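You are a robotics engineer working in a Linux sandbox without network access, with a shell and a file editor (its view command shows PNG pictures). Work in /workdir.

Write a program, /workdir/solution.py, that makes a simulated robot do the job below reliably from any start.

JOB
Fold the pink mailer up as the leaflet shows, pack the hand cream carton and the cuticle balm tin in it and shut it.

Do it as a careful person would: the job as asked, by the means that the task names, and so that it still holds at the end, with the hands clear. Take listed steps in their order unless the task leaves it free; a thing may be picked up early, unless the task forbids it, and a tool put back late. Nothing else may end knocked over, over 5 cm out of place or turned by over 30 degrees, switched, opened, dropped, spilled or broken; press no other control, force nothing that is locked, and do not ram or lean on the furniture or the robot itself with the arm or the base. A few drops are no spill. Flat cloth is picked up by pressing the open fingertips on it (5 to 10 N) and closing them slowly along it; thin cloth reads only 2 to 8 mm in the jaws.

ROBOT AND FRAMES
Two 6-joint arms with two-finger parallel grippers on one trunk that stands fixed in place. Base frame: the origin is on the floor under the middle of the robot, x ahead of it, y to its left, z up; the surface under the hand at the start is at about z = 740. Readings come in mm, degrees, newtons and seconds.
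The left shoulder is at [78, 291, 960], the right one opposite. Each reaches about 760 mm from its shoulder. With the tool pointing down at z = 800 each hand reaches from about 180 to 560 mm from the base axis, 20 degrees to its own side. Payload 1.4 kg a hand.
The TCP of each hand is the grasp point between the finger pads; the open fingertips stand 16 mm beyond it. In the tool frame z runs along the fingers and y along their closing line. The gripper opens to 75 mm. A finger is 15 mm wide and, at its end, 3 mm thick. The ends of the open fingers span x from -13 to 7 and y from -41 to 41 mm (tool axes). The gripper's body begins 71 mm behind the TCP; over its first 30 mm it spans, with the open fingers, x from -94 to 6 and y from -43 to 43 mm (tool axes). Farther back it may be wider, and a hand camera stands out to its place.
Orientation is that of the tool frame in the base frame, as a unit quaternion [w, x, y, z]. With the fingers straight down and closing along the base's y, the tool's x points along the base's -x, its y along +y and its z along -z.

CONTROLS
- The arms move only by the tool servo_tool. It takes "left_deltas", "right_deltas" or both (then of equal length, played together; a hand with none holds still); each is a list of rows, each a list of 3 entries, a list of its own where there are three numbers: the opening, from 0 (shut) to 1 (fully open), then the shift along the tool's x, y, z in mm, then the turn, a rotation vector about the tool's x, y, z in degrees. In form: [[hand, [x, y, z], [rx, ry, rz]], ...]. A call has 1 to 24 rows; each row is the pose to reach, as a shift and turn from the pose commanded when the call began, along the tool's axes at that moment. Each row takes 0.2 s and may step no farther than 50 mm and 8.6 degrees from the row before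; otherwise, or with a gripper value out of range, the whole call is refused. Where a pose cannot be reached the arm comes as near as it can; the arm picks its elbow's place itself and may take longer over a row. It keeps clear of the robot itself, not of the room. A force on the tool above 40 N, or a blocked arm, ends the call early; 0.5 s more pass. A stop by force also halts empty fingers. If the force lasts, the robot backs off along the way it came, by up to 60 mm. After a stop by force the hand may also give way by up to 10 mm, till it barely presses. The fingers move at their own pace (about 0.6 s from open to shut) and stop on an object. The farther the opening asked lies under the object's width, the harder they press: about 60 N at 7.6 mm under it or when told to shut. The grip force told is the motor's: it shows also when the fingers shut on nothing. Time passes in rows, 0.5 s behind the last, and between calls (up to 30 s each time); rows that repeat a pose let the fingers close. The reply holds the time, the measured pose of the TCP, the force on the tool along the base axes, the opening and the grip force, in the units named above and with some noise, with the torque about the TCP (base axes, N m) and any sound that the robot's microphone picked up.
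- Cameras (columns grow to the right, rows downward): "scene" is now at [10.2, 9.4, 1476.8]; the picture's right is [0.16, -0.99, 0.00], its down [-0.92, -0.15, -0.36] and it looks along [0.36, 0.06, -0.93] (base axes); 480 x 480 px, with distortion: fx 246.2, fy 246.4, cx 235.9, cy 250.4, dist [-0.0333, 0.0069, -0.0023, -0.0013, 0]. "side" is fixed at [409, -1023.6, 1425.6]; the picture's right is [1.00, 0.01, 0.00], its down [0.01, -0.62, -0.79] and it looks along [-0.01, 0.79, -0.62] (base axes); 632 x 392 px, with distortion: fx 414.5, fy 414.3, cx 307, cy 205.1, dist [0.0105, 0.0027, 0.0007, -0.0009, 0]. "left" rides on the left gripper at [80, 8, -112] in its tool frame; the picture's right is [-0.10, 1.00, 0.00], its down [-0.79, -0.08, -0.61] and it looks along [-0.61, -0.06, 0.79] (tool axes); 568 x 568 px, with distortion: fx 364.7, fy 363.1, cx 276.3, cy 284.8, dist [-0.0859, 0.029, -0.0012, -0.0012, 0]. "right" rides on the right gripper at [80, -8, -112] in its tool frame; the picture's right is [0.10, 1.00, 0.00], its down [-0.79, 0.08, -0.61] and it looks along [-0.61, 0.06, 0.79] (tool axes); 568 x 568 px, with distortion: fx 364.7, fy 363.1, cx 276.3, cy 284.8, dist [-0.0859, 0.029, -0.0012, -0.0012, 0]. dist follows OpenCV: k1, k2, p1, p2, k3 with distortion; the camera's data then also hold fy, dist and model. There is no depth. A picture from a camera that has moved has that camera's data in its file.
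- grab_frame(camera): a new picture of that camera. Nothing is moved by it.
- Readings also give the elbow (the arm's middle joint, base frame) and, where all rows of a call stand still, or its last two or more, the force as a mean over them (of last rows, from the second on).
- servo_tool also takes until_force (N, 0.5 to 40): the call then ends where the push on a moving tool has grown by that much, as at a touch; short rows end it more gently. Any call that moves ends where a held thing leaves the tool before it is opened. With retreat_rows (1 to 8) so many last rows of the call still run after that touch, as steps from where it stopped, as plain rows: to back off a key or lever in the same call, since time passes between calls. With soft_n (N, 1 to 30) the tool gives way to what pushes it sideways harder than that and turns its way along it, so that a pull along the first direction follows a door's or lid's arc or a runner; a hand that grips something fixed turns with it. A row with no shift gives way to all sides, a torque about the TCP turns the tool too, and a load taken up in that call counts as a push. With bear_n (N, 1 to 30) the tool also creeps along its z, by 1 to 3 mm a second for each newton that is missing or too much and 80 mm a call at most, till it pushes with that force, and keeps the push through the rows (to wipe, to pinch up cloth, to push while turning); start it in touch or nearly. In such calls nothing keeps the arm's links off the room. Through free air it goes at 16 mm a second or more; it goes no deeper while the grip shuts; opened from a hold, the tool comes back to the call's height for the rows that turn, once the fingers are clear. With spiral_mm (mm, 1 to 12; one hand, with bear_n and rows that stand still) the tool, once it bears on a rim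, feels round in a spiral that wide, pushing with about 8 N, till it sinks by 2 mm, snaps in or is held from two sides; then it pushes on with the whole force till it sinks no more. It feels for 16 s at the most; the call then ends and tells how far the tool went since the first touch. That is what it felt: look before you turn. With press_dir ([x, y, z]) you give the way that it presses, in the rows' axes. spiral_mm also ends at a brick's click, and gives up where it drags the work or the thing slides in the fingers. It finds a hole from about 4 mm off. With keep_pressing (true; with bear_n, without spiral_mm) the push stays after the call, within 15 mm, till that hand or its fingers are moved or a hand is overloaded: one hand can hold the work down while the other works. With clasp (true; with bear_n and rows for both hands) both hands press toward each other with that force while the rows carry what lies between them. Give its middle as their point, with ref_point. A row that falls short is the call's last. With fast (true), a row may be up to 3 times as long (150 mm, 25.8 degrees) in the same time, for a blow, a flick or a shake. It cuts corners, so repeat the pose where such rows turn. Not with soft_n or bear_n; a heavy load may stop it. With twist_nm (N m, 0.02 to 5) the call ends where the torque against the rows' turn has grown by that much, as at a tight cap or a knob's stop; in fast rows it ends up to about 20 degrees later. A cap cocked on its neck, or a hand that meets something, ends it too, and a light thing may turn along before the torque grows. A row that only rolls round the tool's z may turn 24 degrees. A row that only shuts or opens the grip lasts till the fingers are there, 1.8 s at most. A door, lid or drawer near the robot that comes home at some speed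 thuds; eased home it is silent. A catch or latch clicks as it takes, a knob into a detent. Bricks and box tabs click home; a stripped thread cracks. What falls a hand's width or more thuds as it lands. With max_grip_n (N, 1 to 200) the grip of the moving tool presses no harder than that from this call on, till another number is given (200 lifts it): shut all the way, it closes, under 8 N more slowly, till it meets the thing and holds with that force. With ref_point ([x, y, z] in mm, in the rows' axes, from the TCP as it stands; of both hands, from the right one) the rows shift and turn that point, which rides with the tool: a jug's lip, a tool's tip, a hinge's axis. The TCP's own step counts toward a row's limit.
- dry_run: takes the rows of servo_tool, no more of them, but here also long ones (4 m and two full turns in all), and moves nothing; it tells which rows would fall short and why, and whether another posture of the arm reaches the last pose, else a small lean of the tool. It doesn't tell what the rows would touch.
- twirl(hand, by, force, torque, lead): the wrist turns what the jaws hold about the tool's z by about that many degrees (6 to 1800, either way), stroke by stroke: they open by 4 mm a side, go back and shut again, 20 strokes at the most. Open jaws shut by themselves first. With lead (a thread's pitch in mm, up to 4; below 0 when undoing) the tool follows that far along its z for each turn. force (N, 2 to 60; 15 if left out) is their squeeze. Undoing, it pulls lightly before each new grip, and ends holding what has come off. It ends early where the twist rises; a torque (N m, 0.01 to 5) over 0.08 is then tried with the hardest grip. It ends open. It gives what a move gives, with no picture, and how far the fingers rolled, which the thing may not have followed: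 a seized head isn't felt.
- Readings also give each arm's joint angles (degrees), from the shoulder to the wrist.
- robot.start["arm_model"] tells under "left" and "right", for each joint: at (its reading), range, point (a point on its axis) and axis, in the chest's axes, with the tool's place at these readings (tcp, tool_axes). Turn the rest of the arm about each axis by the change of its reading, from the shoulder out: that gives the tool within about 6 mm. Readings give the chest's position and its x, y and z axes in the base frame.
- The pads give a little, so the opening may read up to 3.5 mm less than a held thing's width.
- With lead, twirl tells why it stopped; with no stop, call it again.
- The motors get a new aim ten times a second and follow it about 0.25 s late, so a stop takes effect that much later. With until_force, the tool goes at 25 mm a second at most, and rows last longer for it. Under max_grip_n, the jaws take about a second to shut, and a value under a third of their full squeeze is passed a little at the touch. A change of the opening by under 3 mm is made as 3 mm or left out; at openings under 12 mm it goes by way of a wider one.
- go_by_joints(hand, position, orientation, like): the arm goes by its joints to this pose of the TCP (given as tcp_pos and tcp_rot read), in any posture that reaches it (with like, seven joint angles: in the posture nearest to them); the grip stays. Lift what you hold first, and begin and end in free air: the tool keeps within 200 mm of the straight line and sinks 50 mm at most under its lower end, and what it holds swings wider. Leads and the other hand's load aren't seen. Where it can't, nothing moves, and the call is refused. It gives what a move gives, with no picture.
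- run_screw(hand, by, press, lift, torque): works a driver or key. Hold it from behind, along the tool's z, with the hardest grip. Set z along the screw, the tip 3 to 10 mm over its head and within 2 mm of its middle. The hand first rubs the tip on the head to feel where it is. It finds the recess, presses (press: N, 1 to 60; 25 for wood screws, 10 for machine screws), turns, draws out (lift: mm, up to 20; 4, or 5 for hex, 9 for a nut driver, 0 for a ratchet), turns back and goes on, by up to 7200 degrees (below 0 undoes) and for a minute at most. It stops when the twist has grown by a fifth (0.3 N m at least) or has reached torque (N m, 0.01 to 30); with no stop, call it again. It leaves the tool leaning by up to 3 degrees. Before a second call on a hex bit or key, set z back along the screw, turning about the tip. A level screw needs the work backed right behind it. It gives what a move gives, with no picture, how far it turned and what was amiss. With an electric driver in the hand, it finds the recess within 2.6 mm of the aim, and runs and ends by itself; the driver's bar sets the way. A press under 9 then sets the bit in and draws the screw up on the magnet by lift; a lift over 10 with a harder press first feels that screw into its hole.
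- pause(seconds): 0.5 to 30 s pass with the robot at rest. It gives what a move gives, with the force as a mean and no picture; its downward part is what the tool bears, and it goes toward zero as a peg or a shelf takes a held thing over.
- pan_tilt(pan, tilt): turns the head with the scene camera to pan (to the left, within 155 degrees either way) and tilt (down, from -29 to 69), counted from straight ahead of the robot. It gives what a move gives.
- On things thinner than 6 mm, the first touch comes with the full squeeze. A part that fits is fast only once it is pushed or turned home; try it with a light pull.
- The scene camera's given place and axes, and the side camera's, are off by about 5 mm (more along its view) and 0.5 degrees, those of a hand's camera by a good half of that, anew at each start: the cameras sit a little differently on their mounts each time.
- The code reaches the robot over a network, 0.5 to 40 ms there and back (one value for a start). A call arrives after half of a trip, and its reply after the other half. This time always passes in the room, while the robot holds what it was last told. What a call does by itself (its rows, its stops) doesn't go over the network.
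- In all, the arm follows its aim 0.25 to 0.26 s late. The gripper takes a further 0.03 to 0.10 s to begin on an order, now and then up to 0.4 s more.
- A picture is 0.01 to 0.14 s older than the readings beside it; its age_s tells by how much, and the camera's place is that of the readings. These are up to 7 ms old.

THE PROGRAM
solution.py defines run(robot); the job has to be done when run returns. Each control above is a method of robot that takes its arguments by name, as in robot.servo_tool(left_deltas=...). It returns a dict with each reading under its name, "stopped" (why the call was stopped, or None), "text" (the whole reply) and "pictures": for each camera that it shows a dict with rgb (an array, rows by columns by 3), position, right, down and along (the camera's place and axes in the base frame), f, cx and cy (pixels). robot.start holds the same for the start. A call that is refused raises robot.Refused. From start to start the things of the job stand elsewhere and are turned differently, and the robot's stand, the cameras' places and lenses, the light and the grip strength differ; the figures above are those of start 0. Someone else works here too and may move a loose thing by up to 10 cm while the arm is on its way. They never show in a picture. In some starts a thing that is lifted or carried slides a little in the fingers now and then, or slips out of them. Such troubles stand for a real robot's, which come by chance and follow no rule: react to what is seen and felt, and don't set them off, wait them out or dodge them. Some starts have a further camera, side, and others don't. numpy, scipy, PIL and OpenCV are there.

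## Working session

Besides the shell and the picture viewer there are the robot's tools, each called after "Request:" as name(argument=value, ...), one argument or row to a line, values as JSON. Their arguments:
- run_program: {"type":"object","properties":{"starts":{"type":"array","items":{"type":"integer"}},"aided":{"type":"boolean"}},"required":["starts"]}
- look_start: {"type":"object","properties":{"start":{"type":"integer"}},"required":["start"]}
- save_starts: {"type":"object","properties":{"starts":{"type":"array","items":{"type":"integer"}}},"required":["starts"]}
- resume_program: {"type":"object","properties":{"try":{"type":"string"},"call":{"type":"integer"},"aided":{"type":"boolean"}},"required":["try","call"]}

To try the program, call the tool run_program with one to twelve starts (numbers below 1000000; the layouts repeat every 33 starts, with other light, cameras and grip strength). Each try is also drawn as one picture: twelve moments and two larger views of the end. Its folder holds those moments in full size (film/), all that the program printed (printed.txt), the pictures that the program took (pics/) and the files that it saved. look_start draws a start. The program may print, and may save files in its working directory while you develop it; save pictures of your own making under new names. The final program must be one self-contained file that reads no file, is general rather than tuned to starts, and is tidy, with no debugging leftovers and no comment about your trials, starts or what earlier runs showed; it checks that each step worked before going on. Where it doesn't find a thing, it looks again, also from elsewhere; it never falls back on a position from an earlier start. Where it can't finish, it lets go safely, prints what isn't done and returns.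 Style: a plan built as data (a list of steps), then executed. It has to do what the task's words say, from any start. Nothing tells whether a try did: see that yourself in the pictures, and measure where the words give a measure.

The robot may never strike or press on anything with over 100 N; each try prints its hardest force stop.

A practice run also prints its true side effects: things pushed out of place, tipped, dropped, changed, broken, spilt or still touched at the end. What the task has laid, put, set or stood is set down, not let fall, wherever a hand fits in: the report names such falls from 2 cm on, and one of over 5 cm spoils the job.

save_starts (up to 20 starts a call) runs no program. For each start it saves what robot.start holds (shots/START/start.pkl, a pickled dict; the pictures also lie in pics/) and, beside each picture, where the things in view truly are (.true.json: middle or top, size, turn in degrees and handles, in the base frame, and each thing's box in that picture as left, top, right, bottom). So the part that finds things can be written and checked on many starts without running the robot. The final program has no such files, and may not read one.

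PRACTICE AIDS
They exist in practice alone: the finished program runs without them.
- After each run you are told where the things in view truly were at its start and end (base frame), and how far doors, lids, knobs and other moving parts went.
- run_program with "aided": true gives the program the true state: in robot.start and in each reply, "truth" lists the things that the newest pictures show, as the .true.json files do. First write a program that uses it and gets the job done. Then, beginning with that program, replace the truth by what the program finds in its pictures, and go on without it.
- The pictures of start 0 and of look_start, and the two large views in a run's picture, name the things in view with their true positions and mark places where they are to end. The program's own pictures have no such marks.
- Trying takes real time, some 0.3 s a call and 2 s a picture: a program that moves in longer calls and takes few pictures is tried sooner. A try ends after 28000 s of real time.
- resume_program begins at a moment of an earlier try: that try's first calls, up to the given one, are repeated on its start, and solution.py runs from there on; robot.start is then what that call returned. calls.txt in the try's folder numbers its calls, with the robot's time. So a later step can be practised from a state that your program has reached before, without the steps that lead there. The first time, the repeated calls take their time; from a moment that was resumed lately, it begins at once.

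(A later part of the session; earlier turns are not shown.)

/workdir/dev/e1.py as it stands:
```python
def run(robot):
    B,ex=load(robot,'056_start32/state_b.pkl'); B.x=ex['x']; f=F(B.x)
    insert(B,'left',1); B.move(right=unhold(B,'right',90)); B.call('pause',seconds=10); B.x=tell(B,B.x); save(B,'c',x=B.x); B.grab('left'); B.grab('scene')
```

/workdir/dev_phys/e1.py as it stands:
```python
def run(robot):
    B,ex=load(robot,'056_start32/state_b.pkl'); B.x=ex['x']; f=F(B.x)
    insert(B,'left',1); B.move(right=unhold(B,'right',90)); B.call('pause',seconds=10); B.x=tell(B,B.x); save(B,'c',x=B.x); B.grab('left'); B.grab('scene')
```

```bash
cd /workdir && wc -l src/* && cat e1.py && cat mk.sh && cat lg.sh tr.sh
```

```text
  110 src/a_geometry.py
  155 src/b_arms.py
  168 src/c_motion.py
  104 src/d_mailer.py
  230 src/e_vision.py
   62 src/f_things.py
  160 src/g_eyes.py
  205 src/h_blank.py
  203 src/i_tray.py
  166 src/j_pack.py
  126 src/k_lid.py
   90 src/y_plan.py
  121 src/z_dev.py
 1900 total
D.stop='pack'; D.traced={'roll':6}; D.cams=('scene',)
PLAN[:]=[s._replace(tries=1) if s.name.startswith('roll') else s for s in PLAN]
#!/bin/bash
# mk.sh [experiment.py]  -> solution.py (no argument: the final program)
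cd /workdir; if [ -z "$1" ]; then cat src/[a-y]_*.py > solution.py; else cat src/[a-z]_*.py "$@" > solution.py; fi; python3 -c "import ast;ast.parse(open('solution.py').read())"
#!/bin/bash
# lg.sh RUN [from-pattern] : compact logs
for d in runs/$1_start*; do echo "== $d"; python3 - $d/log.txt "${2:-STEP}" <<'P'
import sys,re
on=False; out=''
for l in open(sys.argv[1]):
    l=l.rstrip(); on=on or re.search(sys.argv[2],l)
    if not on: continue
    if 'refine' in l:
        m=re.search(r'err \[(.*)\]',l)
        if m and max(abs(float(x)) for x in m.group(1).split())<3.5: continue
    if '  !! ' in l: l=re.sub(r'\(the readings are.*|; the commanded pose.*|approached as far as the arm can: ','',l)
    if 'PRINT' in l: l=l[:130]
    if 'STEP' in l: out+='\n'+re.sub(r'\b(the|STEP|and) | t=\d+','',l)+':'
    elif 'look' in l: out+=re.sub(r'\s+',' ',re.sub(r'^\d+\s+look \S+s',' ',l)).replace('[ ','[')
    else: out+=('\n' if '>' in l else ' ')+re.sub(r'\s+',' ',l)[:220].replace('[ ','[')
print(out)
P
done
#!/bin/bash
# tr.sh RUN sed-expr : traces
grep '>\|!!\|STEP\|look' runs/$1_start*/log.txt | sed -E "s/ +/ /g; s/\[ /[/g; s/\(the readings.*//; ${2:-}" | cut -c1-200
```

```bash
cd /workdir && cat src/a_*.py src/b_*.py src/c_*.py
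```

```text
"""Fold the pink mailer, pack the hand cream carton and the cuticle balm tin in it, and shut it.

Lengths are in mm, angles in degrees and forces in N. The mailer's own axes are u (to the right, seen from its
front), v (towards the lid) and z (up from the table). The mailer is tracked as rigid panels joined by creases.
PLAN, at the end of this file, lists the steps. Each is tried till its test, made on new pictures, is passed.
"""
import re
from collections import Counter, namedtuple
from contextlib import suppress
from functools import partial
from itertools import product

import cv2
import numpy as np
from scipy.spatial.transform import Rotation

# ======================================================================================================= geometry

TABLE = 740.0
UP = np.array([0.0, 0.0, 1.0])


class Trouble(Exception):
    """A step cannot go on as it was planned."""


def sin(angle):
    return np.sin(np.radians(angle))


def cos(angle):
    return np.cos(np.radians(angle))


def wrap(angle):
    return (angle + 180) % 360 - 180


def length(v):
    return float(np.linalg.norm(v))


def unit(v):
    return np.asarray(v, float) / length(v)


def bearing(v):
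    return np.degrees(np.arctan2(v[1], v[0]))


def heading(angle):
    return np.array([cos(angle), sin(angle), 0.0])


def skew(a):
    return np.array([[0, -a[2], a[1]], [a[2], 0, -a[0]], [-a[1], a[0], 0]])


def turn(axis, angle):
    k = skew(axis)
    return np.eye(3) + sin(angle) * k + (1 - cos(angle)) * k @ k


def from_rotvec(v):
    return Rotation.from_rotvec(v).as_matrix()


def to_rotvec(matrix):
    return Rotation.from_matrix(matrix).as_rotvec()


def angle_between(a, b):
    return np.degrees(length(to_rotvec(a.T @ b)))


def nearest_rotation(matrix):
    u, _, v = np.linalg.svd(matrix)
    return u @ v


def tool_axes(z, x):
    """The tool's axes with the fingers along z and the camera as nearly towards x as can be."""
    z = unit(z)
    x = unit(x - z * np.dot(x, z))
    return np.c_[x, np.cross(z, x), z]


class Frame:
    """Axes that stand on the table."""

    def __init__(self, origin, axes):
        self.origin, self.axes = origin, axes

    def point(self, *p):
        return self.origin + self.axes @ p

    def vector(self, *v):
        return self.axes @ v

    def local(self, p):
        return (p - self.origin) @ self.axes

    def tool(self, z, x):
        return tool_axes(self.axes @ z, self.axes @ x)


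def frame_at(pose):
    return Frame(np.array([pose[0], pose[1], TABLE]), turn(UP, pose[2]))


# =========================================================================================================== arms

HANDS = ('left', 'right')
OTHER = {'left': 'right', 'right': 'left'}
SIDE = {'left': -1, 'right': 1}                     # the sign of u on a hand's side, with the lid away from the robot
JOINTS = [0, 1, 3, 4, 5, 6]                         # of the seven readings, those that move
TIP = np.array([0, 0, 16.0])                        # from the TCP to the fingertips
STIFFNESS = np.array([80, 80, 80, 10, 10, 10.0])    # N m per radian
FRICTION = np.array([.24, .8, .5, .35, .42, .42])   # how far a joint trails its command
TRAIL = FRICTION + [.12, 0, 0, 0, 0, 0]             # the same, with the play of the first joint
BIAS = np.array([0, 0, -.1, 0, 0, 0])
LEVER = 300.0                                       # turns of a camera are counted in mm at this distance

# What calibration finds: joint offsets, sag per N m, play, base shift, base tilt, camera shift, camera turn.
CAL_MEAN = np.r_[np.zeros(6), 0, .04, .06, .27, .27, 0, .12, .05, .05, .22, .15, .05, 0, 0, 0, 0, -.5, 0, np.zeros(6)]
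CAL_SIGMA = np.r_[.8, .6, .6, 1.5, 1.5, 1.5, 1e-3, .03, .05, .15, .15, 1e-3, .07, .05, .05, .15, .15, .15,
                  1.5, 1.5, 1.5, .3, .7, .05, 3.5, 2.5, 4, .3, .3, .3]

# Points round the hand, from the fingertips in the tool's axes: camera, rails and wrist.
HAND_HULL = np.array([[80 + x, y, z - 128] for x in (-20, 20) for y in (-20, 20) for z in (-20, 20)]
                     + [[x, y, z] for x in (-94, 6) for y in (-50, 50) for z in (-80, -110)]
                     + [[x, y, -210] for x in (-84, -4) for y in (-40, 40)] + [[0, 0, 0]], float)
WRIST = np.array([-44, 0, -160.0])


def clear_of_plate(tip, tool, margin=0):
    """Whether the hand keeps off the plate that the arms stand on."""
    hull = tip + HAND_HULL @ tool.T
    return not ((hull[:, 0] < 168 + margin) & (hull[:, 2] < 852 + margin)).any()


def read_pose(readings, hand):
    w, x, y, z = readings[hand + '_tcp_rot']
    return np.array(readings[hand + '_tcp_pos']), Rotation.from_quat([x, y, z, w]).as_matrix()


def read_camera(picture):
    return np.array(picture['position']), nearest_rotation(np.c_[picture['right'], picture['down'], picture['along']])


class Arm:
    """One arm's kinematics: as its motors read them, and as they truly are."""

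    def __init__(self, start, hand):
        model, chest, axes = start['arm_model'][hand], np.array(start['chest position']), np.array(start['chest axes'])
        self.at, self.range = np.array(model['at'])[JOINTS], np.array(model['range'])[JOINTS]
        self.points = np.array(model['point'])[JOINTS] @ axes + chest
        self.axes = np.array([unit(a) for a in np.array(model['axis'])[JOINTS]]) @ axes
        self.tcp, self.tool = model['tcp'] @ axes + chest, nearest_rotation((model['tool_axes'] @ axes).T)
        self.foot = self.points[0] * [1, 1, 0]
        self.cal = CAL_MEAN.copy()

    def chain(self, q):
        """The TCP, the tool's axes, and each joint's point and axis."""
        rot, shift, points, axes = np.eye(3), np.zeros(3), [], []
        for point, axis, angle in zip(self.points, self.axes, q - self.at):
            points.append(rot @ point + shift)
            axes.append(rot @ axis)
            rot = rot @ turn(axis, angle)
            shift = points[-1] - rot @ point
        return rot @ self.tcp + shift, rot @ self.tool, np.array(points), np.array(axes)

    def pose(self, q):
        return self.chain(q)[:2]

    def clip(self, q, margin=.5):
        return np.clip(q, self.range[:, 0] + margin, self.range[:, 1] - margin)

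    def inverse(self, tcp, tool, q, margin=0):
        for _ in range(40):
            p, rot, points, axes = self.chain(q)
            error = np.r_[tcp - p, 150 * to_rotvec(tool @ rot.T)]
            if length(error) < .05:
                break
            jac = np.r_[np.cross(axes, p - points).T, 150 * axes.T]
            step = np.degrees(np.linalg.solve(jac.T @ jac + 30 * np.eye(6), jac.T @ error))
            q = self.clip(q + step * min(1, 25 / np.abs(step).max()), margin)
        return q, length(error)

    def gravity(self, q):
        """The torque of the arm's own weight on each joint."""
        p, rot, points, axes = self.chain(q)
        centres = np.array([points[1:3].mean(0), points[2:4].mean(0), points[4], points[5], p + rot @ [-40, 0, -90]])
        masses, torque = np.array([1.3, 1.0, .45, .4, .7]), np.zeros(6)
        for j in range(1, 6):
            moment = masses[j - 1:] @ (centres[j - 1:] - points[j])
            torque[j] = 9.81e-3 * (moment[0] * axes[j, 1] - moment[1] * axes[j, 0])
        return torque

    def true_chain(self, q, lag=0):
        """As chain, with offsets, sag and play; lag tells on which side of its play the first joint rests."""
        load, cal = self.gravity(q), self.cal
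        play = np.r_[-lag, np.tanh(load[1:] / .1)]
        p, rot, points, axes = self.chain(q + cal[:6] + cal[6:12] * load + cal[12:18] * play)
        tilt, base = from_rotvec(np.radians(cal[21:24])), self.points[0]
        shift = base + cal[18:21] - tilt @ base
        return tilt @ p + shift, tilt @ rot, points @ tilt.T + shift, axes @ tilt.T, load, play

    def solve(self, tip, tool, q=None):
        """The readings at which the fingertips truly have this pose, with the elbow bent and the hand clear of the
        robot; None if there are none."""
        if q is None:
            q = np.array([-bearing(tip - self.foot), 45, 75, 45, 90, 0.0])
        tcp = tip - tool @ TIP
        q, error = self.inverse(tcp, tool, q)
        for _ in range(2):
            (p, rot), (true_p, true_rot) = self.pose(q), self.true_chain(q)[:2]
            q, error = self.inverse(tcp + p - true_p, tool @ true_rot.T @ rot, q, 1.5)
        from_shoulder = np.linalg.norm(tip + HAND_HULL @ tool.T - self.chain(q)[2][1], axis=1).min()
        return q if error < 1 and q[2] > 30 and from_shoulder > 80 and clear_of_plate(tip, tool) else None

    def between(self, first, last, t):
        """A posture on the way from one to another, raised where the joints alone would let the hand dip."""
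        q = first + (last - first) * t
        p, tool = self.pose(q)
        dip = (1 - t) * self.pose(first)[0][2] + t * self.pose(last)[0][2] - p[2]
        return self.inverse(p + dip * UP, tool, q, 1.5)[0] if dip > 1 else q

    def give(self, q, push):
        """How far the soft joints give way under a force and torque at the fingertips."""
        p, rot, points, axes = self.chain(q)
        return np.degrees(np.c_[np.cross(axes, p + rot @ TIP - points) / 1000, axes] @ push / STIFFNESS)

    def camera(self, q, lag, mount):
        """The true place of the hand's camera, and how it changes with the calibration."""
        p, rot, points, axes, load, play = self.true_chain(q, lag)
        at = p + rot @ (mount[0] + self.cal[24:27])
        look = rot @ from_rotvec(np.radians(self.cal[27:30])) @ mount[1]
        degree, zero = np.pi / 180, np.zeros((3, 3))
        joints = np.r_[np.cross(axes, at - points).T, LEVER * axes.T] * degree
        tilt = np.r_[-skew(at - self.points[0]), LEVER * np.eye(3)] * degree
        return (at, look), np.c_[joints, joints * load, joints * play, np.r_[np.eye(3), zero], tilt,
                                 np.r_[rot, zero], np.r_[zero, LEVER * degree * rot]]

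    def reach(self, p):
        return length((p - self.foot)[:2])

    def outward(self, p):
        return unit((p - self.foot) * [1, 1, 0])

    def radial(self, p, lean=None):
        """The tool at p with its camera towards the arm's foot and its tip leaning outwards."""
        lean = max(-10, (self.reach(p) - 375) / 5) if lean is None else lean
        return tool_axes(self.outward(p) * sin(lean) - UP * cos(lean), -self.outward(p))

    def eased(self, p, tool):
        """The tool, leaned outwards as far as the wrist needs at p."""
        for lean in range(0, 70, 3):
            leaned = turn(np.cross(self.outward(p), UP), lean) @ tool
            q = self.solve(p, leaned)
            if q is not None and q[3] < 82:
                return leaned
        return tool


# ========================================================================================================= motion

# A waypoint of the fingertips. What is left out stays as it is. push is the force (and torque) that the hand is to
# exert there, rows the least number of rows to take, and free makes the arm go there by its joints.
Way = namedtuple('Way', 'tip tool width push rows free', defaults=(None, None, None, None, 1, False))
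NO_PUSH = np.zeros(3)


class Bot:
    """Moves the fingertips along waypoints, making up for the joints' softness and friction."""

    def __init__(self, robot):
        self.robot, self.readings = robot, dict(robot.start)
        self.arm = {hand: Arm(robot.start, hand) for hand in HANDS}
        self.width = {hand: min(75, self.opening(hand)) for hand in HANDS}
        self.sent, self.sent_q, self.aim, self.aim_q, self.loaded_q, self.push, self.sense = ({} for _ in range(7))
        self.clicks, self.carrying = 0, False
        self.restart()

    def restart(self, hands=HANDS):
        """Take the measured poses as the commanded ones, as the robot does after a stop."""
        for hand in hands:
            self.sent[hand] = read_pose(self.readings, hand)
            self.sent_q[hand] = self.aim_q[hand] = self.loaded_q[hand] = self.joints(hand)
            self.aim[hand], self.push[hand], self.sense[hand] = self.tip(hand), np.zeros(6), np.zeros(6)

    def rebase(self, hand):
        """Command the pose where the hand is, as the commanded pose is unknown once a row has fallen short."""
        with suppress(Trouble):
            self.call('go_by_joints', hand=hand, position=self.readings[hand + '_tcp_pos'],
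                      orientation=self.readings[hand + '_tcp_rot'], like=self.readings[hand + '_joint angles'])
        self.restart([hand])

    def call(self, control, **arguments):
        try:
            reply = getattr(self.robot, control)(**arguments)
        except self.robot.Refused as refusal:
            raise Trouble(f'{control} was refused: {refusal}')
        self.readings.update(reply)
        self.clicks += reply['text'].count('click')
        return reply

    def wait(self, seconds):
        self.call('pause', seconds=seconds)

    def opening(self, hand):
        return self.readings[hand + '_gripper_width']

    def joints(self, hand):
        """The joint angles, made finer than their readings by the TCP's pose."""
        rough = np.array(self.readings[hand + '_joint angles'])[JOINTS]
        return self.arm[hand].inverse(*read_pose(self.readings, hand), rough, margin=-5)[0]

    def posture(self, hand):
        q = self.joints(hand)
        return q, np.clip((self.sent_q[hand] - q)[0] / .15, -1, 1)

    def tip(self, hand):
        p, tool = self.arm[hand].true_chain(*self.posture(hand))[:2]
        return p + tool @ TIP, tool

    def via(self, hand, tip, tool, width=None):
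        """A waypoint in free air, where the tool may lean as the wrist needs."""
        return Way(tip, self.arm[hand].eased(tip, tool), width, NO_PUSH, free=True)

    def move(self, paths, step=30, grip=None):
        """Follow a list of waypoints with each hand named, side by side, in rows of at most `step` mm."""
        saved = [dict(d) for d in (self.aim, self.aim_q, self.loaded_q, self.push, self.sense, self.width)]
        rows = {hand: [] for hand in paths}
        try:
            for k in range(max(map(len, paths.values()))):
                ways = {hand: self.completed(hand, path[k] if k < len(path) else Way()) for hand, path in paths.items()}
                count = max(self.rows_needed(hand, way, step) for hand, way in ways.items())
                for hand, way in ways.items():
                    rows[hand] += self.rows_to(hand, way, count)
        except Trouble:
            self.aim, self.aim_q, self.loaded_q, self.push, self.sense, self.width = saved
            raise
        self.send(rows, **({} if grip is None else {'max_grip_n': grip}))

    def completed(self, hand, way):
        now = (*self.aim[hand], self.width[hand], self.push[hand])
        tip, tool, width, push = (old if new is None else new for old, new in zip(now, way))
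        return way._replace(tip=tip, tool=tool, width=width, push=np.r_[push, np.zeros(6 - len(push))])

    def landing(self, hand, way):
        """Whether the fingertips come down close to the table, so that they have to slow down."""
        return way.tip[2] < min(TABLE + 15, self.aim[hand][0][2] - 8)

    def rows_needed(self, hand, way, step):
        tip, tool = self.aim[hand]
        motion = max(length(way.tip - tip) / step, angle_between(tool, way.tool) / min(6, step / 3))
        motion = 1 + 2 * motion if self.landing(hand, way) else motion
        return max(way.rows, int(np.ceil(motion + length((way.push - self.push[hand])[:3]) / 5 - 1e-6)))

    def rows_to(self, hand, way, count):
        arm, rows = self.arm[hand], []
        (tip, tool), first, width, push = self.aim[hand], self.aim_q[hand], self.width[hand], self.push[hand]
        last = arm.solve(way.tip, way.tool) if way.free else first
        for t in 1 - np.linspace(1, 0, count + 1)[1:] ** (2 if self.landing(hand, way) else 1):
            aim = tip + (way.tip - tip) * t, tool @ from_rotvec(t * to_rotvec(tool.T @ way.tool))
            q = arm.between(first, last, t) if way.free and last is not None else arm.solve(*aim, self.aim_q[hand])
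            if q is None or last is None:
                raise Trouble(f'the {hand} hand cannot reach {way.tip.round()}')
            self.width[hand], self.push[hand] = width + (way.width - width) * t, push + (way.push - push) * t
            loaded = q + arm.give(q, self.push[hand])
            self.sense[hand] = np.clip(self.sense[hand] + (loaded - self.loaded_q[hand]) / .25, -1, 1)
            self.aim[hand], self.aim_q[hand], self.loaded_q[hand] = aim, q, loaded
            rows.append((arm.clip(loaded + BIAS + TRAIL * self.sense[hand]), self.width[hand]))
        return rows

    def within_limits(self, rows):
        """The rows, split where they step farther than servo_tool allows."""
        out, last = {hand: [] for hand in rows}, dict(self.sent_q)
        for row in zip(*rows.values()):
            ends = [(self.arm[hand].pose(last[hand]), self.arm[hand].pose(q)) for hand, (q, _) in zip(rows, row)]
            parts = 1 + int(max(max(length(a[0] - b[0]) / 46, angle_between(a[1], b[1]) / 8) for a, b in ends))
            for hand, (q, width) in zip(rows, row):
                out[hand] += [(last[hand] + (q - last[hand]) * k / parts, width) for k in range(1, parts + 1)]
                last[hand] = q
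        return out

    def send(self, rows, **options):
        """Send rows of (joint angles, opening). A grip that only eases off a flap does not end the move."""
        while any(rows.values()):
            rows, deltas = self.within_limits(rows), {}
            for hand in rows:
                tcp, tool = self.sent[hand]
                deltas[hand + '_deltas'] = []
                for q, width in rows[hand][:24]:
                    p, rot = self.arm[hand].pose(q)
                    self.sent[hand], self.sent_q[hand] = (p, rot), q
                    deltas[hand + '_deltas'].append([float(np.clip(width / 75, 0, 1)), ((p - tcp) @ tool).tolist(),
                                                     np.degrees(to_rotvec(tool.T @ rot)).tolist()])
            reply, done = self.call('servo_tool', **deltas, **options), 24
            if reply['stopped'] and (self.carrying or 'left the tool' not in reply['stopped']):
                self.restart()
                raise Trouble(reply['stopped'])
            for hand, short in re.findall(r'(left|right) hand out of reach.*?: rows? ([\d, -]+)', reply['text']):
                if str(len(deltas.get(hand + '_deltas', []))) in re.findall(r'\d+', short):
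                    self.rebase(hand)
                    raise Trouble(f'the {hand} hand fell short of its pose')
            if reply['stopped']:
                done = min(24, *map(len, rows.values()), *map(int, re.findall(r'in row (\d+)', reply['text']))) - 1
                self.resume([hand for hand in HANDS if hand not in rows and self.push[hand].any()])
            rows = {hand: hand_rows[max(0, done):] for hand, hand_rows in rows.items()}

    def resume(self, holding):
        """After a stop, which slackens both hands, make those that hold the box bear down again."""
        rows = {hand: [(self.sent_q[hand], self.width[hand])] for hand in holding}
        for hand in HANDS:
            self.sent[hand], self.sent_q[hand] = read_pose(self.readings, hand), self.joints(hand)
        self.send(rows)

    def settle(self, hand):
        """Nudge the joints that friction has left short of their aim."""
        for _ in range(4):
            if length(self.tip(hand)[0] - self.aim[hand][0]) < 1.2:
                return
            q, lag = self.posture(hand)
            error, pull = self.aim_q[hand] - q, self.sent_q[hand] - q - BIAS
            error[0] += lag * self.arm[hand].cal[12]
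            lead = np.where(error * pull > 0, np.maximum(np.abs(pull), .7 * FRICTION), .8 * FRICTION) * np.sign(error)
            off = np.abs(error) > [.08, .1, .12, .2, .2, .4]
            self.sense[hand] = np.where(off, np.sign(error), self.sense[hand])
            self.send({hand: [(np.where(off, q + error + lead + BIAS, self.sent_q[hand]), self.width[hand])]})
```

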